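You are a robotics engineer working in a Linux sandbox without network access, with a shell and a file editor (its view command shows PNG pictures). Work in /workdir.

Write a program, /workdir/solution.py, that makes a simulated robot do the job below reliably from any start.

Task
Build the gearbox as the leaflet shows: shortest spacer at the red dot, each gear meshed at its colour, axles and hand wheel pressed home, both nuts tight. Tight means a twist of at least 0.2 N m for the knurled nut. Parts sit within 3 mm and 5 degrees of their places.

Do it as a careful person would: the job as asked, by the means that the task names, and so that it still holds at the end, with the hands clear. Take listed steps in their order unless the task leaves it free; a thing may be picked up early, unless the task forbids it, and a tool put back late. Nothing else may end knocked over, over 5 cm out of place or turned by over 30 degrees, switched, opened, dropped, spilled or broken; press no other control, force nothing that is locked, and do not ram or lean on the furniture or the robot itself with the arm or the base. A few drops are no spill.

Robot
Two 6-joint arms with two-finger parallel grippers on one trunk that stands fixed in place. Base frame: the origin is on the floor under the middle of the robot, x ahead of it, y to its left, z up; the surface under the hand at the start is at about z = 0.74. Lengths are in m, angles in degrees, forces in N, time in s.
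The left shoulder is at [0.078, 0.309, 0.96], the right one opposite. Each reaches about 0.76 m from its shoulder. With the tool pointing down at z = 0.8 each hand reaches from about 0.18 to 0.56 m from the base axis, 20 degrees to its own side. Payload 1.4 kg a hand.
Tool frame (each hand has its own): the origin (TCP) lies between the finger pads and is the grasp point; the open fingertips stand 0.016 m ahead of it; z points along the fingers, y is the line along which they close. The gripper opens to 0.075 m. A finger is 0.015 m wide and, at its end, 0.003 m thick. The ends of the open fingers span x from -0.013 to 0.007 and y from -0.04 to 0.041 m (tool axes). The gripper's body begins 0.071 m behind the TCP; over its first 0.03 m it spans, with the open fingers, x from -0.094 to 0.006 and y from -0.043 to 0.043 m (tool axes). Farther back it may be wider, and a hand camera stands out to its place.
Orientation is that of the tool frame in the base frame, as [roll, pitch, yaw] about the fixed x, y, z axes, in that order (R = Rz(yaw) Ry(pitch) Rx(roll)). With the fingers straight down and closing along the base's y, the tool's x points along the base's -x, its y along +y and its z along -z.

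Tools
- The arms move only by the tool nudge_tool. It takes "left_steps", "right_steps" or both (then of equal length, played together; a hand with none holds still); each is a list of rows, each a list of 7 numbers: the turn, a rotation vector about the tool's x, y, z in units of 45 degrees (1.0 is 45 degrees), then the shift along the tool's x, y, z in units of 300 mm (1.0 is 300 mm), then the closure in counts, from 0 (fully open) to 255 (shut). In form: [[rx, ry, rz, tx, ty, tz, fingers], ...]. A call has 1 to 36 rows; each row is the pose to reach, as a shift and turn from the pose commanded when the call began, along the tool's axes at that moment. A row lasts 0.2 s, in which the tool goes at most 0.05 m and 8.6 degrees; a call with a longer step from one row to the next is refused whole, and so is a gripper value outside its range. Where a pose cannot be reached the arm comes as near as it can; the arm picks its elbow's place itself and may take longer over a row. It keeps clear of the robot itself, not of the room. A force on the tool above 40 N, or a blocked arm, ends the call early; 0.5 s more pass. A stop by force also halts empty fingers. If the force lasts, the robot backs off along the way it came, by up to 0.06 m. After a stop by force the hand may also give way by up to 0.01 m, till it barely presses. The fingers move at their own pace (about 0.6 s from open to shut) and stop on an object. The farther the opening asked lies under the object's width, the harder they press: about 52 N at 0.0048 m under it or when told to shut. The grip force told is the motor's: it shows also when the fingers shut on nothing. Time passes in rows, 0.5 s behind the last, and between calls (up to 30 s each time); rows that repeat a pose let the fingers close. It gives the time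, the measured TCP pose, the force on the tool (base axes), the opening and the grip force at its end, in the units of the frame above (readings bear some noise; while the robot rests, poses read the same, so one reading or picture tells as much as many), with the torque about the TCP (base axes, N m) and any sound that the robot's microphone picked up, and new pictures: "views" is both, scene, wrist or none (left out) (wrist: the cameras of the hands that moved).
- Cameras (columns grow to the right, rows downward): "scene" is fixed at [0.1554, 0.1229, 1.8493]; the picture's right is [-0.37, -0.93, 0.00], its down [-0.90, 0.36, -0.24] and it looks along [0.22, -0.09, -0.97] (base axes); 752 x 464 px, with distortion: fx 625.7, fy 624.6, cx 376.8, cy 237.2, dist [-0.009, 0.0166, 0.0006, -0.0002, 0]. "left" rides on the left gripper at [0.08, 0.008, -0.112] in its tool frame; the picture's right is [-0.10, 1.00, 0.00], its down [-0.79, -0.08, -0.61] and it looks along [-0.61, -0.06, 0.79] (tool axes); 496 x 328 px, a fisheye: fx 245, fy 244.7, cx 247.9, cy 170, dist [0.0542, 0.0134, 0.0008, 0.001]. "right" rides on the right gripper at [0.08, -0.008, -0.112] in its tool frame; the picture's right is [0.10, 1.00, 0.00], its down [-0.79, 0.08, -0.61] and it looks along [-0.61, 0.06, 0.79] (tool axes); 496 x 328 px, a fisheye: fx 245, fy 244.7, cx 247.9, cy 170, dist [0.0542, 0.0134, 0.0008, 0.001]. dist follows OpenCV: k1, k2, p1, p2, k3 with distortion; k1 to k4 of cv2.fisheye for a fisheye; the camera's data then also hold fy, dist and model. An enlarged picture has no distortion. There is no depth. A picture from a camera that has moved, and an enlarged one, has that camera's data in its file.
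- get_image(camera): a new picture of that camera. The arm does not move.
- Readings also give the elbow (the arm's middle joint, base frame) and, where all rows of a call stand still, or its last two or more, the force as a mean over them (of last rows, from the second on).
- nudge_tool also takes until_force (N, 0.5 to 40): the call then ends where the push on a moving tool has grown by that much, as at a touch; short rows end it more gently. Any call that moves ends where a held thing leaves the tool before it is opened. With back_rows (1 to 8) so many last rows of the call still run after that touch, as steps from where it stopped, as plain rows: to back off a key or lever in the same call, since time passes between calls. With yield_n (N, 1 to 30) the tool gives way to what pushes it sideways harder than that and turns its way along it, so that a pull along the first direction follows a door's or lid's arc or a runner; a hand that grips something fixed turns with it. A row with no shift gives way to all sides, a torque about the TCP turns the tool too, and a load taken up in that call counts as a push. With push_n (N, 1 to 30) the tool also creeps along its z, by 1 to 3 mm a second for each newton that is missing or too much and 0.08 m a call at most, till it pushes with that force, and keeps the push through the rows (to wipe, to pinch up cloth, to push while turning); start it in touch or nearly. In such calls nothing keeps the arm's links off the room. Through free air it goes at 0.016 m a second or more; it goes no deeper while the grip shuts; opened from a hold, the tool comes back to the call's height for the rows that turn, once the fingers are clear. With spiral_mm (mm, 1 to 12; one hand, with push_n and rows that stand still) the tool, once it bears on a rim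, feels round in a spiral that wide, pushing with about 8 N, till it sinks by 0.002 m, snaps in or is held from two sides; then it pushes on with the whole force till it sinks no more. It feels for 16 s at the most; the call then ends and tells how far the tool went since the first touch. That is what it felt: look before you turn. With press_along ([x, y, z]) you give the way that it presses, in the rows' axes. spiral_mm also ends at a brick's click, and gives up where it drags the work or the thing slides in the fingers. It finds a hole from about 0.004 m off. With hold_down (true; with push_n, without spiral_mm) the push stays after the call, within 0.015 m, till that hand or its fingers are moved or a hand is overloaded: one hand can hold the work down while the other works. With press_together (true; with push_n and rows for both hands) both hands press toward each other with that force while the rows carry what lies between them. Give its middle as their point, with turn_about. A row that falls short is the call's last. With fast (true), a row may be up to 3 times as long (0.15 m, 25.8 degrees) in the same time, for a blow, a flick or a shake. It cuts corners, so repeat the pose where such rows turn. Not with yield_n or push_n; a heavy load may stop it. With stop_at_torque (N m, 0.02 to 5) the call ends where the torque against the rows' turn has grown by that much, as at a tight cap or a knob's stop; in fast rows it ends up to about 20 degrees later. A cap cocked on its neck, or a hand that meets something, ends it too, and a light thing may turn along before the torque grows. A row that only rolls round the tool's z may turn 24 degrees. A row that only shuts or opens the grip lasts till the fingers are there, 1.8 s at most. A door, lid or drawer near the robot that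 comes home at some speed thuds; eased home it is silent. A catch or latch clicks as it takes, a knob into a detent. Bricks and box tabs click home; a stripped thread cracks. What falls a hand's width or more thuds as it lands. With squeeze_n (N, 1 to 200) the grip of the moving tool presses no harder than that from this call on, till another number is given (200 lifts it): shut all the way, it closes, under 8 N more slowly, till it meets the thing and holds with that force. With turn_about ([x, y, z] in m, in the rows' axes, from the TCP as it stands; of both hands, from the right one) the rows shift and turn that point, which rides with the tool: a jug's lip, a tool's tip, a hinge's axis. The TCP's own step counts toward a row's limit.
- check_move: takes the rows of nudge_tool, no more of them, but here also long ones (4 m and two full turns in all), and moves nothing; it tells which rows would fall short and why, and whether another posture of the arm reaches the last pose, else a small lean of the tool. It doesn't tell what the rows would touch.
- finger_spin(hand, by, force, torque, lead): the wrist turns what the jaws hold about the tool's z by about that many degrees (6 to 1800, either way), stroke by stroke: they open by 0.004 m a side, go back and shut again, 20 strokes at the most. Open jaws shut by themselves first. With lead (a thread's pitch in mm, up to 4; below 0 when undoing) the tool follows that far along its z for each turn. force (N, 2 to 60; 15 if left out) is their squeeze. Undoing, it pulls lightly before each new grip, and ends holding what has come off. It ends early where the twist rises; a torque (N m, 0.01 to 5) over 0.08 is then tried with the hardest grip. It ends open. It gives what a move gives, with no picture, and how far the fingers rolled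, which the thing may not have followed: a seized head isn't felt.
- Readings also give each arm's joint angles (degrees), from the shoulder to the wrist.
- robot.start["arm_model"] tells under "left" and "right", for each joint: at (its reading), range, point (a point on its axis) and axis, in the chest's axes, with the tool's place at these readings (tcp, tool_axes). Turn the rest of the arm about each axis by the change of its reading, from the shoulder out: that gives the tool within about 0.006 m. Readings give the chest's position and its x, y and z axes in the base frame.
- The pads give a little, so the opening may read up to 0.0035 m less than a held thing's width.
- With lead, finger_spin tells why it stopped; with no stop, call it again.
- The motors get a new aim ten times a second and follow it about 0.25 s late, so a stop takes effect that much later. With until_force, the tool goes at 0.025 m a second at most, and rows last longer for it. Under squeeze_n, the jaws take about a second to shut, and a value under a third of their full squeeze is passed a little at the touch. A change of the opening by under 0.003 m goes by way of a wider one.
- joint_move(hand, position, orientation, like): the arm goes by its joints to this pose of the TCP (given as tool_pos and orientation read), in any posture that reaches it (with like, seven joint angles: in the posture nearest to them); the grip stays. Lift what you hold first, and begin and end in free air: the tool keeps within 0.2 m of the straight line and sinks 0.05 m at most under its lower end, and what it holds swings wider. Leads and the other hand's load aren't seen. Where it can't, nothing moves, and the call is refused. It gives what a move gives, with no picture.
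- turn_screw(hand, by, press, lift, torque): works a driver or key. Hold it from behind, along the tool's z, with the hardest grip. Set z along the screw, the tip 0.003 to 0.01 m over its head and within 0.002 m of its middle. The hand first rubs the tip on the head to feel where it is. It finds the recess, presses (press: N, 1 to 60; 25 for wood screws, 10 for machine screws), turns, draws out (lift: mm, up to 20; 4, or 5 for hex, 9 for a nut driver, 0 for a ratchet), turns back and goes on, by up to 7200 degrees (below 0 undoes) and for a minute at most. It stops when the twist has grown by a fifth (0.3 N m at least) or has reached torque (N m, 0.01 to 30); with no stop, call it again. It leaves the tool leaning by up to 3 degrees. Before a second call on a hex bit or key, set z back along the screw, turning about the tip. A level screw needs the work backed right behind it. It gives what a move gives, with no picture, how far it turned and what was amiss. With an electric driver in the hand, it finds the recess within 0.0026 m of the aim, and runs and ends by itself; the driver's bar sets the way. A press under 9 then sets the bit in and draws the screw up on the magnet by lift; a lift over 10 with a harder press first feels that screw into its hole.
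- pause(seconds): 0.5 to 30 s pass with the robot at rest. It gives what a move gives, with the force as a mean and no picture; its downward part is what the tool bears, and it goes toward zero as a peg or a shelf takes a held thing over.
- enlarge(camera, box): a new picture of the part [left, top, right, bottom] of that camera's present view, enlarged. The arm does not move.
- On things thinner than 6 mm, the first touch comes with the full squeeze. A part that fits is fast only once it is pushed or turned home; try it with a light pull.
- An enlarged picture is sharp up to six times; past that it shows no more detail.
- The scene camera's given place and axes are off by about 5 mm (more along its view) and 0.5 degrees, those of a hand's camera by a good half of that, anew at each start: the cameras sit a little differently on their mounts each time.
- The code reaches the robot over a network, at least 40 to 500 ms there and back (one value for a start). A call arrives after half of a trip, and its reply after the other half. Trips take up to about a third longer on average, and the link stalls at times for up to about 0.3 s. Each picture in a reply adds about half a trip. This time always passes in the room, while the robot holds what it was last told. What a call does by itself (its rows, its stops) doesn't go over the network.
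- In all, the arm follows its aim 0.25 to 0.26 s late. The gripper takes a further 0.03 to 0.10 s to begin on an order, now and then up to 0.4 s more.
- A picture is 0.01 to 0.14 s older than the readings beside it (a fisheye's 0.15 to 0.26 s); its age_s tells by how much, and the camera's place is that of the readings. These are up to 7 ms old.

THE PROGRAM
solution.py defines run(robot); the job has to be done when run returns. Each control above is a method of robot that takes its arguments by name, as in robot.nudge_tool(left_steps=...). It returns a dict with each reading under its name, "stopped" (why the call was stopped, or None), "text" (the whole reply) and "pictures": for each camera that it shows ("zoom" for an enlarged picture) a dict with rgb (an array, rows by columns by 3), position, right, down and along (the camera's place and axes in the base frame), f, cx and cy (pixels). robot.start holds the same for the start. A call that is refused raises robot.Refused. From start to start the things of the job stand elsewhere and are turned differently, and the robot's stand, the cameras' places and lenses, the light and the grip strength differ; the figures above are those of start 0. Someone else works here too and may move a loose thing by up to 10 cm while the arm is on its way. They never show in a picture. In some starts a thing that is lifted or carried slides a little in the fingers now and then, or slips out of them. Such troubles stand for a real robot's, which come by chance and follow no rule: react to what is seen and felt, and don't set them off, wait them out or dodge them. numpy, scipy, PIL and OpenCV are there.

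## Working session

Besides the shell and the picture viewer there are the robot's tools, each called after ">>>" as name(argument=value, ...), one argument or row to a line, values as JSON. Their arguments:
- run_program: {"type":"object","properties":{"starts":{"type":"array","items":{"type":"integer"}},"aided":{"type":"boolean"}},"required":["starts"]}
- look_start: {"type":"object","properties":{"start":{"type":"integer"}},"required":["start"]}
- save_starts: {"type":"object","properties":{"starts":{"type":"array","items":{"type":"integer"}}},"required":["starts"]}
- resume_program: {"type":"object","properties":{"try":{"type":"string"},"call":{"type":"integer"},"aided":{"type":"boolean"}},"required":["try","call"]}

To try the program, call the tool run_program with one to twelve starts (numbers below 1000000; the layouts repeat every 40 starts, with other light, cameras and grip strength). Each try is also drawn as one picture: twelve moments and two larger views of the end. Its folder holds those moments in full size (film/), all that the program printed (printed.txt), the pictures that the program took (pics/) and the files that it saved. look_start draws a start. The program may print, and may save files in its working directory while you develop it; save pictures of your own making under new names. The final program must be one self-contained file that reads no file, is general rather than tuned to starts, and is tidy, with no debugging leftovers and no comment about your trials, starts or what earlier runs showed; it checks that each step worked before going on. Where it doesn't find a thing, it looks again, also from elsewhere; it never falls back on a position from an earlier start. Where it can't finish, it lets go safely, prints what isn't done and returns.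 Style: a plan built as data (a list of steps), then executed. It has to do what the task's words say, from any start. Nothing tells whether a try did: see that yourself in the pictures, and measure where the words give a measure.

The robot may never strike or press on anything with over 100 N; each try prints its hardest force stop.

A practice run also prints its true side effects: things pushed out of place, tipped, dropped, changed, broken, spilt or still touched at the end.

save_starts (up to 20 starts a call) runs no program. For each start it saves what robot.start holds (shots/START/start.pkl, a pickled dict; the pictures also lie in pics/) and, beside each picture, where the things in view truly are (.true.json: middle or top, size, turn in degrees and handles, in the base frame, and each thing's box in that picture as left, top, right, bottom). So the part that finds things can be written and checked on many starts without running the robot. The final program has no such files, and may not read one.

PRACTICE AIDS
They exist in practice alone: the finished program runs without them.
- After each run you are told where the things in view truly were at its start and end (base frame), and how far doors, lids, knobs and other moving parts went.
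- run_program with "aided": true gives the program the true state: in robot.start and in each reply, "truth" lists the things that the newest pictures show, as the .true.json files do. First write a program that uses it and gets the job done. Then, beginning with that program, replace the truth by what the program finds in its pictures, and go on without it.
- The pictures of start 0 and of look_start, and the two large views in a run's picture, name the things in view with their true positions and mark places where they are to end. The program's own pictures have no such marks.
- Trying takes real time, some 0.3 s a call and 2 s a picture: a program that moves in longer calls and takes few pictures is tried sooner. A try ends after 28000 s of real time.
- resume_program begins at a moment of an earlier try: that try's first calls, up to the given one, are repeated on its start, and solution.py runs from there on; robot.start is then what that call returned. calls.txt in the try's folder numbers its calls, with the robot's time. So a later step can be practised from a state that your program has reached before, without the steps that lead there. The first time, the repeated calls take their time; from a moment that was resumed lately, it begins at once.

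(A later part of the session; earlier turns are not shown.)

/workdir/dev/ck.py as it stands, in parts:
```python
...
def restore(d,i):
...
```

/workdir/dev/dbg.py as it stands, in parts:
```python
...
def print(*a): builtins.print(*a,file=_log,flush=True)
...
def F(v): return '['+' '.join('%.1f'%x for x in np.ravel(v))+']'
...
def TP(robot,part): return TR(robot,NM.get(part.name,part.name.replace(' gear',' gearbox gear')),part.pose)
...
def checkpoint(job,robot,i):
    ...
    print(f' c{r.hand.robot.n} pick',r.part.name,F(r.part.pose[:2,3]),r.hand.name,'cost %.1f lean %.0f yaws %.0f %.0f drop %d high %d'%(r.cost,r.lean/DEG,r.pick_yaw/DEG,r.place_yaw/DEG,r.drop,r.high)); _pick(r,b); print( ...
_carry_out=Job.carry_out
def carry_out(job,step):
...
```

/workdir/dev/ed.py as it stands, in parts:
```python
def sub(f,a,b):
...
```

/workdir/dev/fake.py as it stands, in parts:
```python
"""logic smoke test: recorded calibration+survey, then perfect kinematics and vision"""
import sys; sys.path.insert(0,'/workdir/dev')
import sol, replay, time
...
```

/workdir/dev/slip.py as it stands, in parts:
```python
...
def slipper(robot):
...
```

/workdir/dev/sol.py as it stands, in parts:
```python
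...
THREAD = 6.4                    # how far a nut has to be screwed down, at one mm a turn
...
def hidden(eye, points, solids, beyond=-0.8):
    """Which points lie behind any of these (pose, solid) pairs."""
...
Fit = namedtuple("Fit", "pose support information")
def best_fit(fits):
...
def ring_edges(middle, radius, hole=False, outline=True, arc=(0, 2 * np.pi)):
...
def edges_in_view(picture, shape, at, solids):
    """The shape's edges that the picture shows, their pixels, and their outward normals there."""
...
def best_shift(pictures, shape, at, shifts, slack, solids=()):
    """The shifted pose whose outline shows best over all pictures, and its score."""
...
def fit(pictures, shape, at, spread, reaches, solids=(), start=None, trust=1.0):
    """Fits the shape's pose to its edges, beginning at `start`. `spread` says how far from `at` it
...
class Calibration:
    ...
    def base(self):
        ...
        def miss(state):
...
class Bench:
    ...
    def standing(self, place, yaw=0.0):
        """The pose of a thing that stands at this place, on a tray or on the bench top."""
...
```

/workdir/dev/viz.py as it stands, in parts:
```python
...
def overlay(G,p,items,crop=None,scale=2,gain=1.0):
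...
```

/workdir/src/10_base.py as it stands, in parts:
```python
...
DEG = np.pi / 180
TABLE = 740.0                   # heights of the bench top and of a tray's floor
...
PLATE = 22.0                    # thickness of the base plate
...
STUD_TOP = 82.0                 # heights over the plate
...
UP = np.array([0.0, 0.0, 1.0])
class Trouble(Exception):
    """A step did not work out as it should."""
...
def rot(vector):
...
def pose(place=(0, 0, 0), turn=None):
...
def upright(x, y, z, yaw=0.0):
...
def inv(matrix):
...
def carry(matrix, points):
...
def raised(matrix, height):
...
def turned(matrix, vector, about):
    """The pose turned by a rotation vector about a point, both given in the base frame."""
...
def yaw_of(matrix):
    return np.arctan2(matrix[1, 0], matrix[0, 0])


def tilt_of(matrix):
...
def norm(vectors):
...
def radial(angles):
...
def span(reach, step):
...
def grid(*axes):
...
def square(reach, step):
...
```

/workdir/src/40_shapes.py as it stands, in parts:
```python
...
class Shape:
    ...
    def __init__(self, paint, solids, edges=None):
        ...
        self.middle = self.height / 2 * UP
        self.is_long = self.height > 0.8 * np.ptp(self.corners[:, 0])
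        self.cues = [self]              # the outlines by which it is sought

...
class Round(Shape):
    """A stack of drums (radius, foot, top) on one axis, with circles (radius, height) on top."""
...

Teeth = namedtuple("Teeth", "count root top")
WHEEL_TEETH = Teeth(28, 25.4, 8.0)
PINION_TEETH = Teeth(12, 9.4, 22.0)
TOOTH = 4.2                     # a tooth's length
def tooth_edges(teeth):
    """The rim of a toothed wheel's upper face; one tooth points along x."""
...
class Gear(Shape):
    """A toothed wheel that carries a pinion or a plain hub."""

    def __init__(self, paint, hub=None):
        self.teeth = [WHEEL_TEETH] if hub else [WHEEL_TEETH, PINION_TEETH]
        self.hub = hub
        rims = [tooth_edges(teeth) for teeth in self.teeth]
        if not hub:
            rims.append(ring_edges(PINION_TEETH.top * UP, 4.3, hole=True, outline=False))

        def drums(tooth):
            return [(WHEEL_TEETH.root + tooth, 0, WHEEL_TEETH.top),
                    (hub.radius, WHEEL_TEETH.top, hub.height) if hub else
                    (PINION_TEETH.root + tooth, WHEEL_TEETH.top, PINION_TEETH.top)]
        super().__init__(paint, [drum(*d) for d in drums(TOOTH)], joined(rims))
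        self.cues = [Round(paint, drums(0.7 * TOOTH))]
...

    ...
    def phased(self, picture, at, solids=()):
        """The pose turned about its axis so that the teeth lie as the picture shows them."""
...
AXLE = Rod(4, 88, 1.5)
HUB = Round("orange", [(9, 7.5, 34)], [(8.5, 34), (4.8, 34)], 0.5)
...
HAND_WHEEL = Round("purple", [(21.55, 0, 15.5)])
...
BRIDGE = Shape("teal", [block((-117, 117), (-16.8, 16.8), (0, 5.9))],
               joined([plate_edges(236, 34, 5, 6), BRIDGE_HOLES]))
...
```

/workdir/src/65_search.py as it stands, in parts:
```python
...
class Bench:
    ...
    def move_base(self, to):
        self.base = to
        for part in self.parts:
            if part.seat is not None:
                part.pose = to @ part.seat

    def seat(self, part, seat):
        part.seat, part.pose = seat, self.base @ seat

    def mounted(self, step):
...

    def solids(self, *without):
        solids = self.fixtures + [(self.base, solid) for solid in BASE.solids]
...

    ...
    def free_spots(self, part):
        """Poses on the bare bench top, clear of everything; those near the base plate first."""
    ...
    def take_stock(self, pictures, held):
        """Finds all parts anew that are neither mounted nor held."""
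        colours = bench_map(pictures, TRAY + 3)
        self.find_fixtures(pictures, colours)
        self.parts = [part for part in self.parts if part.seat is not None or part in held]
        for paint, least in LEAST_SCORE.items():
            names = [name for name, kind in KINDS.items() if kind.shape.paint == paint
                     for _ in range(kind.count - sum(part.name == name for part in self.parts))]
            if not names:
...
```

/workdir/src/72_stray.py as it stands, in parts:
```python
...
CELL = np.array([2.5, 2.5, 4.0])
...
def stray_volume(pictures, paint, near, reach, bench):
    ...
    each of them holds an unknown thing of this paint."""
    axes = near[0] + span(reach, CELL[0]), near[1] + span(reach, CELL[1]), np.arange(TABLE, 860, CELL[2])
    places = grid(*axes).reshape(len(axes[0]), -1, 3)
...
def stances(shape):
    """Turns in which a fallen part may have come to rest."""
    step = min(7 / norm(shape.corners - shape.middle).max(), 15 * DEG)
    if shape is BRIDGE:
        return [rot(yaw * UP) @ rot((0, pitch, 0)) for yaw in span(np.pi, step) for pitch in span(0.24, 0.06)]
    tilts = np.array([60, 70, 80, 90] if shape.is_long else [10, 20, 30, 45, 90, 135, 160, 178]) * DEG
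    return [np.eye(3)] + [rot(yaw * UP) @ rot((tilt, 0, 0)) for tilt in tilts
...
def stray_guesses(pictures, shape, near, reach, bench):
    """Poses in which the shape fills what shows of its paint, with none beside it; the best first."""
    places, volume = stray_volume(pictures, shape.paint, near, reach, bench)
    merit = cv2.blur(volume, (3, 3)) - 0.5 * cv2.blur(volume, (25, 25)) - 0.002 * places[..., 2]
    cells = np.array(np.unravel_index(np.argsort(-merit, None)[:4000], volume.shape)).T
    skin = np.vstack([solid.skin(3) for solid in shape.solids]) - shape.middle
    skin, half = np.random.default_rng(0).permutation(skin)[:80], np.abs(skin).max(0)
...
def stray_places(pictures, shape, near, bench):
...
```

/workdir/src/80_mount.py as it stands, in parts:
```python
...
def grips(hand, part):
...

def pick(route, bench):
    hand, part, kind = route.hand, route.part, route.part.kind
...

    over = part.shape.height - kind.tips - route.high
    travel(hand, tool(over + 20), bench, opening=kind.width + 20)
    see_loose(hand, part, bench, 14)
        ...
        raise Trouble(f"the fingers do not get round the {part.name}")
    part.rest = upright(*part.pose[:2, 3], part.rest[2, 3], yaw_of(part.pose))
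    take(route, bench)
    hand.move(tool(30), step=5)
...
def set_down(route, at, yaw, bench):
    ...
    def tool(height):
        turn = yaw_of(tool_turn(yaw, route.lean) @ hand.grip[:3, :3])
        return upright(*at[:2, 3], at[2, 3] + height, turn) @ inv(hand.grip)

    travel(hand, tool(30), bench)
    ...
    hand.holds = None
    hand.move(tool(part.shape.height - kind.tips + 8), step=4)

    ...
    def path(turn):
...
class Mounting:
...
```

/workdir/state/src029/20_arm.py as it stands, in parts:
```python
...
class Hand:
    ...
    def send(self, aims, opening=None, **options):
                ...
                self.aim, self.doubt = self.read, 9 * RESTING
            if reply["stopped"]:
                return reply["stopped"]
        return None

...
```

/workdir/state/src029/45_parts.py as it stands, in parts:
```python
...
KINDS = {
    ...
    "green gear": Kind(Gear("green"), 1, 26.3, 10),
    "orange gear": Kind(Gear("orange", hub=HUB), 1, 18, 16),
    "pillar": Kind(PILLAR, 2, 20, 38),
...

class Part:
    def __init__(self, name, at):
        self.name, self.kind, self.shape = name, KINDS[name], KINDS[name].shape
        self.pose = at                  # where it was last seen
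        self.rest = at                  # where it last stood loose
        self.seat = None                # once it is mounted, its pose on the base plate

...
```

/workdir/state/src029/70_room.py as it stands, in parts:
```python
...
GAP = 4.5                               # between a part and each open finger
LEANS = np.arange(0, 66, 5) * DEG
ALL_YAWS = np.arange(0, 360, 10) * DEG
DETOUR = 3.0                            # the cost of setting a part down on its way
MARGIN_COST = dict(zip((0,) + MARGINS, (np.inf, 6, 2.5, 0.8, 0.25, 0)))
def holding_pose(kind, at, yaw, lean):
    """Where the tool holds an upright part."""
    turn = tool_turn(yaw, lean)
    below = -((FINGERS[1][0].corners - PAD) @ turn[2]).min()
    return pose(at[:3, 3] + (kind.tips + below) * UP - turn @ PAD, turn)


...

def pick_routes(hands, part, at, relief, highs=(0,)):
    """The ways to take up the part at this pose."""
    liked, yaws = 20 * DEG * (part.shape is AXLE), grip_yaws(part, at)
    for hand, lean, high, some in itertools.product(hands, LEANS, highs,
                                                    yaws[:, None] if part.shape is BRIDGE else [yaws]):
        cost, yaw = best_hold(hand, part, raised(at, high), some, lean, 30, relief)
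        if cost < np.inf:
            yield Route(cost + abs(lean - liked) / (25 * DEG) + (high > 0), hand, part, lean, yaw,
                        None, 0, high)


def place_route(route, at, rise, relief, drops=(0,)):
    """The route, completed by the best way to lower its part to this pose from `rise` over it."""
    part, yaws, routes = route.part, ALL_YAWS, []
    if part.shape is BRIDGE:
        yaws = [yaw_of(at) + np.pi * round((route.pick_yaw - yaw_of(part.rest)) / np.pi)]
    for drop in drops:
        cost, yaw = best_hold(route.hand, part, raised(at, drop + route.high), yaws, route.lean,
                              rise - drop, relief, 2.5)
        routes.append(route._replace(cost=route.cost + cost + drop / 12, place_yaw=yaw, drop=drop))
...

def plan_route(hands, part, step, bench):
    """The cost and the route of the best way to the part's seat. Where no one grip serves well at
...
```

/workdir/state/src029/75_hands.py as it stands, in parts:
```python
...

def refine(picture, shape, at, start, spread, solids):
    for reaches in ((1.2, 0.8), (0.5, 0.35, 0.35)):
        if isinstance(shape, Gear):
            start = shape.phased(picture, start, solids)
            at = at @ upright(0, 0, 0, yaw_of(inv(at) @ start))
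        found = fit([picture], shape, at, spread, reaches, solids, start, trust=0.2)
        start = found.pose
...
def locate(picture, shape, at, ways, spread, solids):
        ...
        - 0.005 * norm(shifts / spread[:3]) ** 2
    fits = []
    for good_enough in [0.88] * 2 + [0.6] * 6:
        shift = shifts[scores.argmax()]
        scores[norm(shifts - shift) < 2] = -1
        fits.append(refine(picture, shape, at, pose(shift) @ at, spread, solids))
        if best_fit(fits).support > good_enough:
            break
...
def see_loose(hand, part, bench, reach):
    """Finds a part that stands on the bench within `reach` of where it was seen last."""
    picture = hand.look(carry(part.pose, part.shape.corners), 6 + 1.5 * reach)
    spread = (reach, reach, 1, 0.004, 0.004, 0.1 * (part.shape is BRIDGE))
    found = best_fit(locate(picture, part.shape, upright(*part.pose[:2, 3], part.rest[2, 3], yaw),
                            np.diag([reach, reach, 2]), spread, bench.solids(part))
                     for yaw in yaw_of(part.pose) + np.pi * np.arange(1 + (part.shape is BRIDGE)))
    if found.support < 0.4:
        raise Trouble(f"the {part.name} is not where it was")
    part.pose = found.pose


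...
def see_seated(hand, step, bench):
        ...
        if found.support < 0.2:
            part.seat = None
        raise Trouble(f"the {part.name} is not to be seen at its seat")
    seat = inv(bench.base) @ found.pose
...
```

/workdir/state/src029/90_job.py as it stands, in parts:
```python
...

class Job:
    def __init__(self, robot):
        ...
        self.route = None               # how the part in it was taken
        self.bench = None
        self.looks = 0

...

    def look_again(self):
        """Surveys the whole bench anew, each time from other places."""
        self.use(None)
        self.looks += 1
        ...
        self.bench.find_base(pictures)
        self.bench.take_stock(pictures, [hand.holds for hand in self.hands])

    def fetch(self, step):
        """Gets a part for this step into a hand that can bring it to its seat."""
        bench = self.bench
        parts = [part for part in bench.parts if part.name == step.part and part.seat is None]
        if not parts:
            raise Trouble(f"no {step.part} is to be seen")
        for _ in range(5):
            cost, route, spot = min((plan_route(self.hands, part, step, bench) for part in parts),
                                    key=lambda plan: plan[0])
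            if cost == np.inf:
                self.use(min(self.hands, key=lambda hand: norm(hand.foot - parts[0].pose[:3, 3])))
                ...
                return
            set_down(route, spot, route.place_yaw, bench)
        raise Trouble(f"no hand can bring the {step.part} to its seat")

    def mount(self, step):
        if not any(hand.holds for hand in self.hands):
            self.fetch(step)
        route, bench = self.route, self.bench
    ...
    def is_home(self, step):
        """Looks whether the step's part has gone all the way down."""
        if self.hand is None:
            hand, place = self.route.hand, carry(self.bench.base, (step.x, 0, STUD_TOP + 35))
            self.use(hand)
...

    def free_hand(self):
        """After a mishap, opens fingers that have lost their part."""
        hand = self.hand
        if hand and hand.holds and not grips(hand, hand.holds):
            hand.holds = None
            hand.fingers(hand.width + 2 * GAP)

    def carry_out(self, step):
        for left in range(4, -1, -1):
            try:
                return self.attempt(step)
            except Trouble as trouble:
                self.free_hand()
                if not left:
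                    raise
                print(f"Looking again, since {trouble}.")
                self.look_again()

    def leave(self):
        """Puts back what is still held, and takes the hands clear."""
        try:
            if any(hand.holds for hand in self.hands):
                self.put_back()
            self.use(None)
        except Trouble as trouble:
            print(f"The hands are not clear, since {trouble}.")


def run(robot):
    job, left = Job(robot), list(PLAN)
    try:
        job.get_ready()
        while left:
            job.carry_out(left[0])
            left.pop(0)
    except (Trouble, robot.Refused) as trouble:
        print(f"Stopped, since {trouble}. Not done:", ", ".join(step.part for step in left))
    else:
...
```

```bash
cd /workdir
cat > /tmp/e.py <<'E'
import sys; sys.path.insert(0,'/workdir/dev')
from ed import sub
sub('src/10_base.py','''    return np.arctan2(matrix[1, 0], matrix[0, 0])
''','''    """The turn about its own z that is left of a pose when it is set upright."""
    return np.arctan2(matrix[1, 0] - matrix[0, 1], matrix[0, 0] + matrix[1, 1])


def spun(matrix, yaw):
    return matrix @ upright(0, 0, 0, yaw - yaw_of(matrix))
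''')
sub('src/20_arm.py','''            if reply["stopped"]:
                return reply["stopped"]
''','''            if reply["stopped"] and self.holds and "left the tool" in reply["stopped"]:
                raise Trouble(f"the {self.holds.name} slipped out of the fingers")
            if reply["stopped"]:
                return reply["stopped"]
''')
# shapes
sub('src/40_shapes.py','''    """A toothed wheel that carries a pinion or a plain hub."""

    def __init__(self, paint, hub=None):
        self.teeth = [WHEEL_TEETH] if hub else [WHEEL_TEETH, PINION_TEETH]
        self.hub = hub
        rims = [tooth_edges(teeth) for teeth in self.teeth]
        if not hub:
            rims.append(ring_edges(PINION_TEETH.top * UP, 4.3, hole=True, outline=False))

        def drums(tooth):
            return [(WHEEL_TEETH.root + tooth, 0, WHEEL_TEETH.top),
                    (hub.radius, WHEEL_TEETH.top, hub.height) if hub else
                    (PINION_TEETH.root + tooth, WHEEL_TEETH.top, PINION_TEETH.top)]
''','''    """A stack of toothed wheels, which may carry a plain hub."""

    def __init__(self, paint, teeth=(WHEEL_TEETH, PINION_TEETH), hub=None):
        self.teeth, self.hub = teeth, hub
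        rims = [tooth_edges(each) for each in teeth]
        if not hub:
            rims.append(ring_edges(teeth[-1].top * UP, 4.3, hole=True, outline=False))

        def drums(tooth):
            return [(each.root + tooth, each.foot, each.top) for each in teeth] \\
                + ([(hub.radius, teeth[-1].top, hub.height)] if hub else [])
''')
sub('src/40_shapes.py','''"count root top")
WHEEL_TEETH = Teeth(28, 25.4, 8.0)
PINION_TEETH = Teeth(12, 9.4, 22.0)''','''"count root foot top")
WHEEL_TEETH = Teeth(28, 25.4, 0.0, 8.0)
PINION_TEETH = Teeth(12, 9.4, 8.0, 22.0)''')
sub('src/45_parts.py','''Gear("orange", hub=HUB)''','''Gear("orange", [WHEEL_TEETH], HUB)''')
sub('src/45_parts.py','''

class Part:
    def __init__(self, name, at):
        self.name, self.kind, self.shape = name, KINDS[name], KINDS[name].shape
''','''# How those parts look and are held when upside down whose two ends are not alike.
OVERTURNED = {
    **{f"{paint} gear": Kind(Gear(paint, [WHEEL_TEETH]), 1, 58.5, -2)
       for paint in ("red", "blue", "green", "orange")},
    "nut": Kind(Round("brass", [(12.7, 0, 10), (8, 9.6, 13)], [(7.7, 13), (3.9, 13)], 0.3), 1, 26, 1),
    "hand wheel": Kind(Round("purple", HAND_WHEEL.drums, [(9.3, HAND_WHEEL.height)]), 1, 44, 3),
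}


class Part:
    def __init__(self, name, at, fallen_as=None):
        self.name, self.kind, self.fallen = name, fallen_as or KINDS[name], bool(fallen_as)
        self.shape = self.kind.shape
''')
# bench
sub('src/65_search.py','''    def solids(self, *without):''','''    def loose(self, name):
        return [part for part in self.parts if part.name == name and part.seat is None]

    def missing(self, name):
        return KINDS[name].count - sum(part.name == name for part in self.parts)

    def solids(self, *without):''')
sub('src/65_search.py','''        """Finds all parts anew that are neither mounted nor held."""''','''        """Finds all parts anew that are not mounted, held or known to have fallen."""''')
sub('src/65_search.py','''if part.seat is not None or part in held]''','''
                      if part.seat is not None or part.fallen or part in held]''')
sub('src/65_search.py','''in self.parts 
''','''in self.parts
''')
sub('src/65_search.py','''range(kind.count - sum(part.name == name for part in self.parts))]''','''range(self.missing(name))]''')
# holds
sub('src/70_room.py','''    """Where the tool holds an upright part."""
    turn = tool_turn(yaw, lean)
    below = -((FINGERS[1][0].corners - PAD) @ turn[2]).min()
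    return pose(at[:3, 3] + (kind.tips + below) * UP - turn @ PAD, turn)
''','''    """Where the tool holds a part; the yaw and the lean count as if the part stood upright."""
    turn = tool_turn(0, lean)
    below = -((FINGERS[1][0].corners - PAD) @ turn[2]).min()
    return spun(at, yaw) @ pose((kind.tips + below) * UP - turn @ PAD, turn)
''')
sub('src/70_room.py','''LEANS = np.arange(0, 66, 5) * DEG
''','''LEANS = np.arange(0, 66, 5) * DEG
ALL_LEANS = np.arange(-55, 66, 5) * DEG
''')
sub('src/70_room.py','''    liked, yaws = 20 * DEG * (part.shape is AXLE), grip_yaws(part, at)
    for hand, lean, high, some in itertools.product(hands, LEANS, highs,
                                                    yaws[:, None] if part.shape is BRIDGE else [yaws]):
        cost, yaw = best_hold(hand, part, raised(at, high), some, lean, 30, relief)
        if cost < np.inf:
            yield Route(cost + abs(lean - liked) / (25 * DEG) + (high > 0), hand, part, lean, yaw,
                        None, 0, high)
''','''    liked, leans, yaws = 20 * DEG * (part.shape is AXLE), LEANS, grip_yaws(part, at)
    if part.fallen and at is part.pose:
        leans, highs = ALL_LEANS, range(0, 10, 2)
    for hand, lean, high, some in itertools.product(hands, leans, highs,
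                                                    yaws[:, None] if part.shape is BRIDGE else [yaws]):
        cost, yaw = best_hold(hand, part, raised(at, high), some, lean, 30, relief)
        if cost < np.inf:
            yield Route(cost + abs(lean - liked) / (25 * DEG) + min(high / 3, 1) + high / 50, hand,
                        part, lean, yaw, None, 0, high)
''')
sub('src/70_room.py','''    part, yaws, routes = route.part, ALL_YAWS, []
''','''    part, yaws, routes = route.part, ALL_YAWS, []
    held = at @ pose(route.high * part.rest[2, 2] * UP)
''')
sub('src/70_room.py','''raised(at, drop + route.high), yaws, route.lean,
                              rise - drop, relief, 2.5)''','''raised(held, drop), yaws, route.lean, rise - drop,
                              relief, 2.5)''')
s=open('/workdir/src/70_room.py').read(); s=s[:s.index('def plan_route')]+'''def tipped(shape, spot, yaw, tilt):
    """The pose of a tilted part whose middle is over the spot and whose rim touches the bench."""
    turn = rot(tilt * radial(yaw))
    place = spot[:3, 3] - turn @ shape.middle
    return pose((*place[:2], spot[2, 3] - (shape.corners @ turn[2]).min()), turn)


# A plan leads a part to its seat, or to a spot of the bench where it can be taken up better.
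Plan = namedtuple("Plan", "cost route spot")


def plan_turn(hands, part, bench):
    """Tips a part that lies upside down as far as one grip can."""
    relief, plans = Relief(bench.solids(part)), [Plan(np.inf, NO_ROUTE, None)]
    picks = sorted(pick_routes(hands, part, part.pose, relief), key=lambda r: r.cost / 10 + r.lean)
    for pick_route, spot, yaw, tilt in itertools.product(
            picks[:2], bench.free_spots(part)[:30:3], ALL_YAWS[::3], np.array([90, 110]) * DEG):
        at = tipped(part.shape, spot, yaw, tilt)
        route = place_route(pick_route, at, 30, relief)
        plans.append(Plan(route.cost + DETOUR / tilt * 10, route, at))
    return cheapest(plans)


def plan_route(hands, part, step, bench):
    if part.kind is not KINDS[part.name]:
        return plan_turn(hands, part, bench)
    relief = Relief(bench.solids(part))

    def onward(at):
        return cheapest(mount_route(route, step, bench, relief)
                        for route in pick_routes(hands, part, at, relief))
    direct = onward(part.pose)
    plans = [Plan(direct.cost, direct, None)]
    if direct.cost > DETOUR + 2 and part.shape not in (AXLE, BRIDGE):
        top = part.shape.height - part.kind.tips - 5
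        picks = sorted(pick_routes(hands, part, part.pose, relief, (0, top)), key=lambda r: r.cost)
        for spot in bench.free_spots(part)[:12]:
            first = cheapest(place_route(route, spot, 30, relief) for route in picks[:4])
            if first.cost < np.inf and len(plans) < 4:
                plans.append(Plan(first.cost + DETOUR + onward(spot).cost, first, spot))
    return cheapest(plans)


def best_plan(hands, part, step, bench):
    """A lying rod or tube may be stood on either end."""
    plans, ends = [], [part.pose]
    if tilt_of(part.pose) > 50 * DEG and part.name not in OVERTURNED:
        ends.append(part.pose @ pose(2 * part.shape.middle, TOOL_DOWN))
    for part.pose in ends:
        plans.append(plan_route(hands, part, step, bench))
    part.pose = ends[np.argmin([plan.cost for plan in plans])]
    return cheapest(plans)


'''
open('/workdir/src/70_room.py','w').write(s)
# measuring
sub('src/75_hands.py','''def refine(picture, shape, at, start, spread, solids):
    for reaches in ((1.2, 0.8), (0.5, 0.35, 0.35)):
        if isinstance(shape, Gear):
            start = shape.phased(picture, start, solids)
            at = at @ upright(0, 0, 0, yaw_of(inv(at) @ start))
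        found = fit([picture], shape,''','''def refine(pictures, shape, at, start, spread, solids, rounds=((1.2, 0.8), (0.5, 0.35, 0.35))):
    for reaches in rounds:
        if isinstance(shape, Gear):
            start = shape.phased(pictures[0], start, solids)
            at = at @ upright(0, 0, 0, yaw_of(inv(at) @ start))
        found = fit(pictures, shape,''')
sub('src/75_hands.py','refine(picture, shape, at, pose','refine([picture], shape, at, pose')
sub('src/75_hands.py','''    """Finds a part that stands on the bench within `reach` of where it was seen last."""
    picture = hand.look(carry(part.pose, part.shape.corners), 6 + 1.5 * reach)
    spread = (reach, reach, 1, 0.004, 0.004, 0.1 * (part.shape is BRIDGE))
    found = best_fit(locate(picture, part.shape, upright(*part.pose[:2, 3], part.rest[2, 3], yaw),
                            np.diag([reach, reach, 2]), spread, bench.solids(part))
                     for yaw in yaw_of(part.pose) + np.pi * np.arange(1 + (part.shape is BRIDGE)))
    if found.support < 0.4:
        raise Trouble(f"the {part.name} is not where it was")
    part.pose = found.pose
''','''    """Finds a loose part within `reach` of where it was seen last."""
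    picture = hand.look(carry(part.pose, part.shape.corners), 6 + 1.5 * reach)
    at, tilt = raised(part.pose, part.rest[2, 3] - part.pose[2, 3]), 0.02 if part.fallen else 0.004
    spread = np.r_[norm(at[:3, :3].T * (reach, reach, 1)), tilt, tilt, 0.1 * (part.shape is BRIDGE)]
    found = best_fit(locate(picture, part.shape, at @ upright(0, 0, 0, flip),
                            np.diag([reach, reach, 2]), spread, bench.solids(part))
                     for flip in np.pi * np.arange(1 + (part.shape is BRIDGE)))
    if found.support < 0.4:
        raise Trouble(f"the {part.name} is not where it was")
    part.pose = found.pose
''')
sub('src/70_room.py','''    for part.pose in ends:
        plans.append(plan_route(hands, part, step, bench))
    part.pose = ends[np.argmin([plan.cost for plan in plans])]
''','''    for end in ends:
        part.pose = part.rest = end
        plans.append(plan_route(hands, part, step, bench))
    part.pose = part.rest = ends[np.argmin([plan.cost for plan in plans])]
''')
sub('src/75_hands.py','''    fits = []
    for tilt in np.array([0, -3, 3, -6, 6, -10, 10]) * DEG:
        at = turned(part.pose, tilt * picture.tool[:3, 1], carry(picture.tool, PAD))
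        fits.append(locate(picture, part.shape, at, [12 * UP, 2 * picture.tool[:3, 1]], spread,
                           bench.solids(part)))
''','''    across, fits = picture.tool[:3, 1], []
    ways = [12 * UP, 2 * across, 4 * np.sin(tilt_of(part.rest)) * np.cross(across, UP)]
    for tilt in np.array([0, -3, 3, -6, 6, -10, 10]) * DEG:
        at = turned(part.pose, tilt * across, carry(picture.tool, PAD))
        fits.append(locate(picture, part.shape, at, ways, spread, bench.solids(part)))
''')
# picking
sub('src/80_mount.py','''    over = part.shape.height - kind.tips - route.high
''','''    over = headroom(part, tool())
''')
sub('src/80_mount.py','''def pick(route, bench):''','''def headroom(part, tool):
    """How far the part stands above the fingertips."""
    return carry(part.pose, part.shape.corners)[:, 2].max() - carry(tool, FINGERS[1][0].corners)[:, 2].min()


def pick(route, bench):''')
sub('src/80_mount.py','''    part.rest = upright(*part.pose[:2, 3], part.rest[2, 3], yaw_of(part.pose))
''','''    part.rest = raised(part.pose, part.rest[2, 3] - part.pose[2, 3])
    if part.fallen and route.high:
        hand.send([raised(hand.aim, min(miss[2], 0) - 2.5)] * 2)
''')
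sub('src/80_mount.py','''        return upright(*at[:2, 3], at[2, 3] + height, turn) @ inv(hand.grip)
''','''        return raised(spun(at, turn), height) @ inv(hand.grip)
''')
sub('src/80_mount.py','''    hand.move(tool(part.shape.height - kind.tips + 8), step=4)''','''    hand.move(tool(headroom(part, tool(0)) + 8), step=4)''')
# stray
s=open('/workdir/src/72_stray.py').read()
s=s.replace('''    merit = cv2.blur(volume, (3, 3)) - 0.5 * cv2.blur(volume, (25, 25)) - 0.002 * places[..., 2]
    cells = np.array(np.unravel_index(np.argsort(-merit, None)[:4000], volume.shape)).T
''','''    merit = cv2.blur(volume, (3, 3)) - 0.5 * cv2.blur(volume, (25, 25))
    cells = np.argwhere(merit > np.sort(merit.reshape(-1, volume.shape[2]), 0)[-250])
''').replace('np.arange(TABLE, 860, CELL[2])','np.arange(TABLE, 848, CELL[2])')
s+='''def close_views(hand, place, size, bench):
    """Enlarged pictures of a place, from above and from three sides."""
    tools, solids = [], bench.solids()
    relief = Relief(solids, TABLE + PLATE + STUD_TOP)
    for yaw, lean in itertools.product(span(100, 20) * DEG, np.arange(-15, 50, 6) * DEG):
        turn = tool_turn(hand.bearing(place) + yaw, lean)
        sight = turn @ rot((0, -15 * DEG, 0)) @ UP
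        for distance in 1.4 * size + np.arange(170, 300, 20):
            tool = pose(place - distance * sight - turn @ hand.mount[:3, 3], turn)
            if hand.room(tool) > 4 * DEG and relief.margin(
                    np.vstack([hand_skin(tool, 0), arm_skin(hand, tool)])) == MARGINS[-1]:
                blocked = hidden(place - distance * sight, place + square(size / 2, size / 4), solids)
                tools.append((tool, sight, (1 - blocked.mean()) * sight[2] ** 2))
                break
    gaps = np.ones(len(tools))
    for _ in range(4 if tools else 0):
        tool, taken, _ = tools[np.argmax(gaps * [merit for _, _, merit in tools])]
        gaps = np.minimum(gaps, [norm(sight - taken) for _, sight, _ in tools])
        travel(hand, tool, bench, opening=10)
        yield hand.look(place + (size + 25) * radial(np.arange(12) / 2))


def examine(pictures, name, place, bench):
    """The part of this name as close pictures show it lying at about this place, or None."""
    solids = [(at, solid) for at, solid in bench.solids()
              if norm(carry(at, solid.corners.mean(0)) - place) < 170]
    found = []
    for kind in [KINDS[name]] + ([OVERTURNED[name]] if name in OVERTURNED else []):
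        shape, cue = kind.shape, kind.shape.cues[0]
        spread = (5, 5, 5, 0.15, 0.15, 0.1 * (shape is BRIDGE))
        guesses = [at for at in stray_guesses(pictures, shape, place, shape.size + 30, bench)
                   if norm((carry(at, shape.middle) - place)[:2]) < 20 + shape.size / 4]
        level = [at for at in guesses if tilt_of(at) < DEG][:2]
        scored = [best_shift(pictures, cue, at, grid(span(6, 2), span(6, 2), span(12, 3)), 2, solids)
                  for at in level + guesses[:30]]
        for at, _ in scored[:len(level)] + sorted(scored[len(level):], key=lambda s: -s[1])[:6]:
            at = fit(pictures, cue, at, spread, (4, 3, 2), solids).pose
            for flip in np.pi * np.arange(1 + (shape is BRIDGE)):
                start = at @ upright(0, 0, 0, flip)
                best = refine(pictures, shape, start, start, spread, solids, ((2, 1.5), (1.2, 0.8)))
                count = sum(len(edges_in_view(p, shape, best.pose, solids)[1]) for p in pictures)
                found.append((best.support + 0.15 * np.log1p(count), best, kind))
    _, best, kind = max(found, key=lambda each: each[0], default=(0, Fit(None, 0, None), None))
    return Part(name, best.pose, kind) if best.support > 0.65 else None


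'''
open('/workdir/src/72_stray.py','w').write(s)
sub('src/40_shapes.py','''        self.is_long =''','''        self.size = norm(self.corners - self.middle).max()
        self.is_long =''')
sub('src/72_stray.py','7 / norm(shape.corners - shape.middle).max()','7 / shape.size')
sub('src/72_stray.py','[10, 20, 30, 45, 90, 135, 160, 178]','[10, 20, 30, 45, 70, 90]')
# job
sub('src/90_job.py','''    def look_again(self):
        """Surveys the whole bench anew, each time from other places."""
''','''    def seek_at(self, name, place):
        """Looks closely for a part that may lie in any way at this place."""
        self.use(min(self.hands, key=lambda hand: norm(hand.foot - place)))
        pictures = list(close_views(self.hand, place, KINDS[name].shape.size, self.bench))
        part = examine(pictures, name, place, self.bench) if pictures else None
        if part:
            self.bench.parts.append(part)

    def seek(self, name, pictures, places, known):
        """Seeks round these places for the parts of this name that stand at no known place."""
        bench = self.bench
        doubtful = [part for part in bench.loose(name)
                    if all(norm((part.pose - other.pose)[:3, 3]) > 6 for other in known)]
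        bench.parts = [part for part in bench.parts if part not in doubtful]
        for near in places:
            for place in stray_places(pictures, KINDS[name].shape, near, bench) if bench.missing(name) else ():
                if bench.missing(name):
                    self.seek_at(name, place)
        bench.parts += doubtful[:bench.missing(name)]

    def look_again(self):
        """Surveys the whole bench anew, each time from other places."""
''')
sub('src/90_job.py','''for hand in self.hands])

    def fetch''','''for hand in self.hands])
        return pictures

    def fetch''')
sub('src/90_job.py','''        parts = [part for part in bench.parts if part.name == step.part and part.seat is None]
        if not parts:
            raise Trouble(f"no {step.part} is to be seen")
        for _ in range(5):
            cost, route, spot = min((plan_route(self.hands, part, step, bench) for part in parts),
                                    key=lambda plan: plan[0])
''','''        for _ in range(6):
            parts = bench.loose(step.part)
            if not parts:
                raise Trouble(f"no {step.part} is to be seen")
            cost, route, spot = cheapest(best_plan(self.hands, part, step, bench) for part in parts)
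            self.part = route.part or parts[0]
''')
sub('src/90_job.py','''            set_down(route, spot, route.place_yaw, bench)
''','''            set_down(route, spot, route.place_yaw, bench)
            self.part.fallen = False
            if tilt_of(spot) > DEG:
                bench.parts.remove(self.part)
                self.seek_at(step.part, carry(spot, self.part.shape.middle))
''')
sub('src/90_job.py','''        self.bench = None
''','''        self.part = None                # the part that was last reached for
        self.bench = None
''')
s=open('/workdir/src/90_job.py').read(); a=s.index('    def free_hand'); b=s.index('    def leave')
s=s[:a]+'''    def free_hand(self):
        """After a mishap, opens fingers that have lost their part."""
        hand = self.hand
        if hand and hand.holds and not grips(hand, hand.holds):
            hand.holds.pose, hand.holds.fallen = hand.tool @ hand.grip, True
            hand.holds = None
            hand.fingers(hand.width + 2 * GAP)

    def recover(self, step, closely):
        """Finds everything anew, and with `closely` also a part for this step that does not stand."""
        bench, part = self.bench, self.part
        held = any(hand.holds for hand in self.hands)
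        if part in bench.loose(step.part) and not held:
            bench.parts.remove(part)
            closely = closely or part.fallen
        known = bench.loose(step.part)
        pictures = self.look_again()
        if closely and not held and not bench.mounted(step):
            places = [part.pose] if part and part.name == step.part else bench.trays + [bench.base]
            self.seek(step.part, pictures, [at[:3, 3] for at in places], known)
            for part in bench.loose(step.part):
                seat = inv(bench.base) @ part.pose
                if norm(seat[:2, 3] - (step.x, 0)) < 4 and seat[2, 3] < step.entry - 3 and tilt_of(seat) < 0.1:
                    bench.seat(part, upright(step.x, 0, seat[2, 3], yaw_of(seat)))

    def carry_out(self, step):
        for number in range(ATTEMPTS):
            try:
                return self.attempt(step)
            except Trouble as trouble:
                self.free_hand()
                if number == ATTEMPTS - 1:
                    raise
                print(f"Looking again, since {trouble}.")
                self.recover(step, closely=number > 0)

'''+s[b:]
s=s.replace('class Job:','ATTEMPTS = 6\n\n\nclass Job:')
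open('/workdir/src/90_job.py','w').write(s)
sub('src/75_hands.py','''            part.seat = None
''','''            part.seat, part.fallen = None, True
''')
E
python3 /tmp/e.py && mv src/72_stray.py src/77_stray.py && python3 dev/build.py && OMP_NUM_THREADS=1 python3 dev/fake.py 026_start3
```

```text
026_start3 98 18 29s
axle 27 l 20; axle 54 l 25; axle 81 l 25; axle 110 l 30; 12 mm  135 l 20; 24 mm  160 l 25; 36 mm  185 l 30; 48 mm  210 l 35; red ge 235 l 50; blue g 260 r 45; green  286 l 30; orange 310 r 30; pillar 337 l 20; pillar 363 r 35; bridge 386 l 40; nut 494 l 50; nut 604 r 45; hand w 630 r 30; 70s
```

```bash
cd /workdir; cat > /tmp/e.py <<'E'
import sys; sys.path.insert(0,'/workdir/dev')
from ed import sub
sub('src/45_parts.py','''    **{f"{paint} gear": Kind(Gear(paint, [WHEEL_TEETH]), 1, 58.5, -2)
       for paint in ("red", "blue", "green", "orange")},
''','''    **{f"{paint} gear": Kind(Gear(paint, [PINION_TEETH._replace(foot=0, top=hub),
                                          WHEEL_TEETH._replace(foot=hub, top=hub + 8)]), 1, 58.5, hub - 3)
       for paint, hub in (("red", 14), ("blue", 14), ("green", 14), ("orange", 26))},
''')
sub('src/70_room.py','''    picks = sorted(pick_routes(hands, part, part.pose, relief), key=lambda r: r.cost / 10 + r.lean)
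    for pick_route, spot, yaw, tilt in itertools.product(
            picks[:2], bench''','''    picks = list(pick_routes(hands, part, part.pose, relief))
    picks = [min(picks, key=lambda r: r.cost / 20 + way * r.lean) for way in (-1, 1) if picks]
    for pick_route, spot, yaw, tilt in itertools.product(
            picks, bench''')
sub('src/65_search.py','''        part.seat, part.pose = seat, self.base @ seat''','''        part.seat, part.pose, part.fallen = seat, self.base @ seat, False''')
sub('src/90_job.py','''        if self.hand is None:
            hand, place''','''        if self.hand is None or self.route.lean < 0:
            hand, place''')
sub('dev/dbg.py','''_carry_out=Job''','''_examine=examine
def examine(pictures,name,place,bench):
    robot=pictures[0].hand.robot; checkpoint(_job[0],robot,f'e{robot.n}'); part=_examine(pictures,name,place,bench)
    pickle.dump((name,place,[(p.hand.name,p.lens,p.width) for p in pictures],robot.truth),open(f'ex{robot.n}.pkl','wb'))
    print(f' c{robot.n} EXAMINE',name,F(place),part and (F(carry(part.pose,part.shape.middle)),'tilt %.0f'%(tilt_of(part.pose)/DEG),'over'*(part.kind is not KINDS[name])),TP(robot,part or Part(name,pose(place))))
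    viz.grid([viz.overlay(globals(),p,[(part.shape,part.pose,bench.solids())] if part else [],30,1,1.3) for p in pictures],4,f'ex{robot.n}.jpg',240); return part
_job=[None]; _init=Job.__init__
def init(s,r): _init(s,r); _job[0]=s
Job.__init__=init
_carry_out=Job''')
E
python3 /tmp/e.py
cat > dev/x_slip.py <<'E'
SETS=[[(3,1),(0,1),(7,1)],[(3,0),(7,0),(11,1),(12,1),(13,0),(14,1)],[(15,1),(16,1),(12+100,1)],[(1,1),(5,1),(9,1)],[(12,1),(13,1),(15,1)],[(3,0),(7,1),(11,0),(17,1)]]
def run(robot):
    robot=slipper(robot); job=Job(robot); rng=robot.rng; want=[0]; _fetch=job.fetch
    def fetch(step): _fetch(step); robot.armed=bool(want[0]); want[0]=0
    Job.fetch0=Job.fetch; Job.fetch=lambda s,step:fetch(step)
    Job.screw=lambda s,step:None
    for i in (9,11): PLAN[i]=PLAN[i]._replace(action='slide')
    for i in (15,16): PLAN[i]=PLAN[i]._replace(action='slide',level=68+THREAD)
    try:
        job.get_ready(); k=int(rng.integers(len(SETS))); print('SET',k)
        for i,want[0] in SETS[k]:
            if i>100: i=0
            try: job.carry_out(PLAN[i])
            except Trouble as t:
                print('FAILED',i,t); job.leave()
                if i<12: break
    except Exception: print(traceback.format_exc())
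    robot.get_image(camera='scene'); print('END',robot.n,round(time.time()-_t0))
ATTEMPTS=3
E
python3 dev/build.py rec.py dbg.py slip.py x_slip.py
cat > dev/t_fall.py <<'E'
"""planner on made-up fallen poses"""
import sys,time; sys.path.insert(0,'/workdir/dev')
from ck import *
rng=np.random.default_rng(1)
for d in sys.argv[1:]:
  for i,tilt,over in ((1,90,0),(2,77,0),(4,90,0),(7,90,0),(9,20,0),(9,0,1),(9,90,0),(13,90,0),(14,0,0),(15,90,0),(15,0,1),(17,0,1)):
    job=restore(d,i); b=job.bench; st=PLAN[i]; old=b.loose(st.part)[0]; b.parts.remove(old); kind=(OVERTURNED if over else KINDS)[st.part]
    spots=b.free_spots(Part('red gear',old.pose)); spot=spots[rng.integers(12)]
    part=Part(st.part,tipped(kind.shape,spot,rng.uniform(0,6.3),tilt*DEG) if i!=14 else raised(old.pose,-12),kind); b.parts.append(part); t=time.time()
    c,r,s=best_plan(job.hands,part,st,b)
    print(st.part,tilt,over,spot[:2,3],'cost %.1f'%c,r.hand and (r.hand.name,round(r.lean/DEG),r.high,r.drop),s is not None and round(tilt_of(s)/DEG),'%.0fs'%(time.time()-t),flush=True)
E
export OMP_NUM_THREADS=1; (python3 dev/t_fall.py 029_start16 > /tmp/o1 2>&1 &  python3 dev/t_fall.py 029_start44 > /tmp/o2 2>&1; wait); cat /tmp/o1 /tmp/o2
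```

```text
axle 90 0 [600.  70.] cost inf None False 7s
axle 77 0 [600.  40.] cost 7.1 ('left', -55, 6, 0) False 6s
12 mm spacer 90 0 [630. -80.] cost 6.3 ('right', -45, 6, 0) False 17s
48 mm spacer 90 0 [360. 430.] cost 5.7 ('left', -40, 4, 0) False 33s
blue gear 20 0 [ 420. -110.] cost 1.1 ('right', 10, 0, 0) False 7s
blue gear 0 1 [600.  40.] cost 21.6 ('left', 55, 0, 0) 90 9s
blue gear 90 0 [ 390. -110.] cost 1.9 ('left', -35, 0, 0) False 3s
pillar 90 0 [ 390. -110.] cost 5.5 ('right', -45, 0, 24) False 26s
bridge 0 0 [630. -80.] cost 2.2 ('left', 15, 8, 0) False 0s
nut 90 0 [ 420. -110.] cost 2.0 ('right', -40, 0, 0) False 6s
nut 0 1 [ 360. -110.] cost 22.1 ('left', -40, 8, 0) 90 13s
hand wheel 0 1 [ 420. -110.] cost 20.7 ('right', -35, 0, 0) 90 12s
axle 90 0 [360. 160.] cost 3.4 ('left', 65, 8, 0) False 7s
axle 77 0 [390. 130.] cost 1.8 ('left', 65, 0, 0) False 7s
12 mm spacer 90 0 [360.  10.] cost inf None False 13s
48 mm spacer 90 0 [600. 190.] cost 7.1 ('left', 65, 8, 0) False 24s
blue gear 20 0 [390. 130.] cost 0.6 ('left', 0, 0, 0) False 5s
blue gear 0 1 [360. 190.] cost 21.5 ('right', 55, 0, 0) 90 12s
blue gear 90 0 [390. 100.] cost 4.9 ('right', 55, 6, 0) False 2s
pillar 90 0 [390. -20.] cost 3.1 ('right', -45, 0, 0) False 12s
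bridge 0 0 [360.  70.] cost 2.1 ('left', 5, 8, 0) False 0s
nut 90 0 [360.  40.] cost 2.1 ('left', -40, 0, 0) False 5s
nut 0 1 [390.  70.] cost 22.0 ('left', -40, 8, 0) 90 12s
hand wheel 0 1 [390.  10.] cost 22.0 ('right', -40, 6, 0) 90 13s
```

```bash
cd /workdir; cat > /tmp/e.py <<'E'
import sys; sys.path.insert(0,'/workdir/dev')
from ed import sub
s=open('/workdir/src/70_room.py').read()
a=s.index('def pick_routes'); b=s.index('def place_route')
s=s[:a]+'''def pick_routes(hands, part, at, relief, highs=(0,), leans=LEANS):
    """The ways to take up the part at this pose."""
    liked = 20 * DEG * (part.shape is AXLE) - tilt_of(at) / 2
    yaws = grip_yaws(part, at)
    for hand, lean, high, some in itertools.product(hands, leans, highs,
                                                    yaws[:, None] if part.shape is BRIDGE else [yaws]):
        cost, yaw = best_hold(hand, part, raised(at, high), some, lean, 30, relief)
        if cost < np.inf:
            yield Route(cost + abs(lean - liked) / (25 * DEG) + min(high / 6, 1), hand, part, lean,
                        yaw, None, 0, high)


'''+s[b:]
s=s[:s.index('# A plan leads')]+'''# A plan leads a part to its seat, or to a pose on the bench from which it can be taken up better.
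Plan = namedtuple("Plan", "cost route spot")
NO_PLAN = Plan(np.inf, NO_ROUTE, None)


def plan_upright(hands, part, step, bench):
    """The best way to the part's seat, straight or by way of a free spot where it is stood."""
    relief = Relief(bench.solids(part))
    ways = {}
    if part.fallen:
        ways = dict(leans=FALLEN_LEANS, highs=(0, 4, 8) if part.shape is BRIDGE else FALLEN_HIGHS)
    picks = list(pick_routes(hands, part, part.pose, relief, **ways))

    def onward(routes):
        return cheapest(mount_route(route, step, bench, relief) for route in routes)
    direct = onward(picks)
    plans = [Plan(direct.cost, direct, None)]
    if direct.cost > DETOUR + 2 and part.shape not in (AXLE, BRIDGE):
        if not part.fallen:
            picks += pick_routes(hands, part, part.pose, relief, [part.shape.height - part.kind.tips - 5])
        picks.sort(key=lambda route: route.cost)
        for spot in bench.free_spots(part)[:12]:
            first = cheapest(place_route(route, spot, 30, relief) for route in picks[:6])
            if first.cost < np.inf and len(plans) < 4:
                second = onward(pick_routes(hands, part, spot, relief))
                plans.append(Plan(first.cost + DETOUR + second.cost, first, spot))
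    return cheapest(plans)


def plan_lying(hands, part, bench):
    """The best way to lay a part on its side so that the next grip can stand it up."""
    relief, plans = Relief(bench.solids(part)), [NO_PLAN]
    picks = list(pick_routes(hands, part, part.pose, relief, FALLEN_HIGHS, np.arange(-55, 115, 5) * DEG))
    picks = [min(picks, key=lambda route: route.cost + way * route.lean) for way in (-12, 0, 12) if picks]
    for spot, yaw in itertools.product(bench.free_spots(part)[:48:4], ALL_YAWS[::3]):
        at = lying(part.shape, spot, yaw)
        first = cheapest(place_route(route, at, 30, relief) for route in picks)
        if first.cost < np.inf:
            second = cheapest(pick_routes(hands, part, at, relief, [5], [-45 * DEG]))
            plans.append(Plan(first.cost + 2 * DETOUR + second.cost, first, at))
    return cheapest(plans)


def best_plan(hands, part, step, bench):
    if part.kind is not KINDS[part.name]:
        return plan_lying(hands, part, bench)
    plans, ends = [], [part.pose]
    if tilt_of(part.pose) > 50 * DEG and part.name not in OVERTURNED:
        ends.append(part.pose @ pose(2 * part.shape.middle, TOOL_DOWN))
    for end in ends:
        part.rest, part.pose = part.rest @ inv(part.pose) @ end, end
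        plan = plan_upright(hands, part, step, bench)
        if plan.cost == np.inf and tilt_of(end) > 30 * DEG:
            plan = plan_lying(hands, part, bench)
        plans.append((plan, part.rest, end))
    plan, part.rest, part.pose = min(plans, key=lambda each: each[0].cost)
    return plan


'''
a=s.index('def tipped'); b=s.index('# A plan leads')
s=s[:a]+'''def lying(shape, spot, yaw):
    return raised(spot, shape.radius) @ pose(turn=rot(np.pi / 2 * radial(yaw))) @ pose(-shape.middle)


'''+s[b:]
s=s.replace('ALL_LEANS = np.arange(-55, 66, 5) * DEG\n','FALLEN_LEANS = np.arange(-55, 66, 5) * DEG\nFALLEN_HIGHS = (0, 2.5, 5)\n')
s=s.replace('''    held = at @ pose(route.high * part.rest[2, 2] * UP)
''','''    held = raised(at, route.high * np.cos(tilt_of(at) - tilt_of(part.rest)))
''')
open('/workdir/src/70_room.py','w').write(s)
sub('dev/t_fall.py','rng=np','''def tipped(shape, spot, yaw, tilt):
    turn = rot(tilt * radial(yaw)); place = spot[:3, 3] - turn @ shape.middle
    return pose((*place[:2], spot[2, 3] - (shape.corners @ turn[2]).min()), turn)
rng=np''')
sub('src/77_stray.py','''    return Part(name, best.pose, kind) if best.support > 0.65 else None
''','''    if best.support < 0.65:
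        return None
    lowest = min(carry(best.pose, kind.shape.corners), key=lambda corner: corner[2])
    return Part(name, raised(best.pose, np.clip(bench.standing(lowest)[2, 3] - lowest[2], 0, 3)), kind)
''')
E
python3 /tmp/e.py; python3 dev/build.py rec.py dbg.py slip.py x_slip.py
export OMP_NUM_THREADS=1; (python3 dev/t_fall.py 029_start16 > /tmp/o1 2>&1 &  python3 dev/t_fall.py 029_start44 > /tmp/o2 2>&1; wait); cat /tmp/o1 /tmp/o2
```

```text
axle 90 0 [600.  70.] cost inf None False 10s
axle 77 0 [600.  40.] cost 13.5 ('right', 75, 2.5, 0) 90 21s
12 mm spacer 90 0 [630. -80.] cost 4.0 ('right', -50, 2.5, 0) False 7s
48 mm spacer 90 0 [360. 430.] cost 3.4 ('left', -45, 2.5, 0) False 14s
blue gear 20 0 [ 420. -110.] cost 1.5 ('right', 10, 0, 0) False 4s
blue gear 0 1 [600.  40.] cost 9.5 ('left', 55, 0, 0) 90 7s
blue gear 90 0 [ 390. -110.] cost 0.5 ('left', -45, 0, 0) False 1s
pillar 90 0 [ 390. -110.] cost 3.7 ('right', -45, 0, 24) False 15s
bridge 0 0 [630. -80.] cost 2.1 ('left', 15, 8, 0) False 0s
nut 90 0 [ 420. -110.] cost 0.4 ('right', -45, 0, 0) False 3s
nut 0 1 [ 360. -110.] cost inf None False 9s
hand wheel 0 1 [ 420. -110.] cost 8.4 ('right', -35, 0, 0) 90 11s
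axle 90 0 [360. 160.] cost 2.5 ('left', -55, 5, 0) False 15s
axle 77 0 [390. 130.] cost 3.0 ('right', -55, 5, 0) False 4s
12 mm spacer 90 0 [360.  10.] cost inf None False 9s
48 mm spacer 90 0 [600. 190.] cost 9.2 ('left', -50, 5, 24) False 23s
blue gear 20 0 [390. 130.] cost 1.0 ('left', 0, 0, 0) False 3s
blue gear 0 1 [360. 190.] cost 8.5 ('left', -40, 0, 0) 90 10s
blue gear 90 0 [390. 100.] cost 3.9 ('left', -40, 0, 0) 0 5s
pillar 90 0 [390. -20.] cost 1.3 ('right', -45, 0, 0) False 7s
bridge 0 0 [360.  70.] cost 2.0 ('left', 5, 8, 0) False 0s
nut 90 0 [360.  40.] cost 0.6 ('left', -45, 0, 0) False 3s
nut 0 1 [390.  70.] cost inf None False 9s
hand wheel 0 1 [390.  10.] cost 8.4 ('right', -35, 0, 0) 90 11s
```

```bash
cd /workdir; cat > /tmp/e.py <<'E'
import sys; sys.path.insert(0,'/workdir/dev')
from ed import sub
sub('src/70_room.py','''place_route(route, at, 30, relief) for route in picks)''','''place_route(route, at, 30, relief, (0, 6)) for route in picks)''')
sub('src/90_job.py','''set_down(route, spot, route.place_yaw, bench)''','''set_down(route, raised(spot, route.drop), route.place_yaw, bench)''')
sub('dev/t_fall.py','''    print(st.part''','''    if c==np.inf: print('  picks',[(r.hand.name[0],round(r.lean/DEG),r.high,round(r.cost,1)) for r in pick_routes(job.hands,part,part.pose,Relief(b.solids(part)),(5,),np.arange(-55,115,5)*DEG)],len(b.free_spots(part)),b.base[:2,3],part.pose[:3,2])
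    print(st.part''')
E
python3 /tmp/e.py; python3 dev/build.py rec.py dbg.py slip.py x_slip.py
export OMP_NUM_THREADS=1; (python3 dev/t_fall.py 029_start16 > /tmp/o1 2>&1 &  python3 dev/t_fall.py 029_start44 > /tmp/o2 2>&1; wait); cat /tmp/o1 /tmp/o2 | grep -E "picks|inf|nut 0"
```

```text
  picks [] 429 [446.4  -7.5] [-0.3 -1.   0. ]
axle 90 0 [600.  70.] cost inf None False 10s
nut 0 1 [ 360. -110.] cost 9.0 ('left', -35, 0, 6) 90 15s
  picks [] 377 [486.3 109.8] [0.9 0.4 0. ]
12 mm spacer 90 0 [360.  10.] cost inf None False 10s
nut 0 1 [390.  70.] cost 8.8 ('left', -35, 0, 6) 90 16s
```

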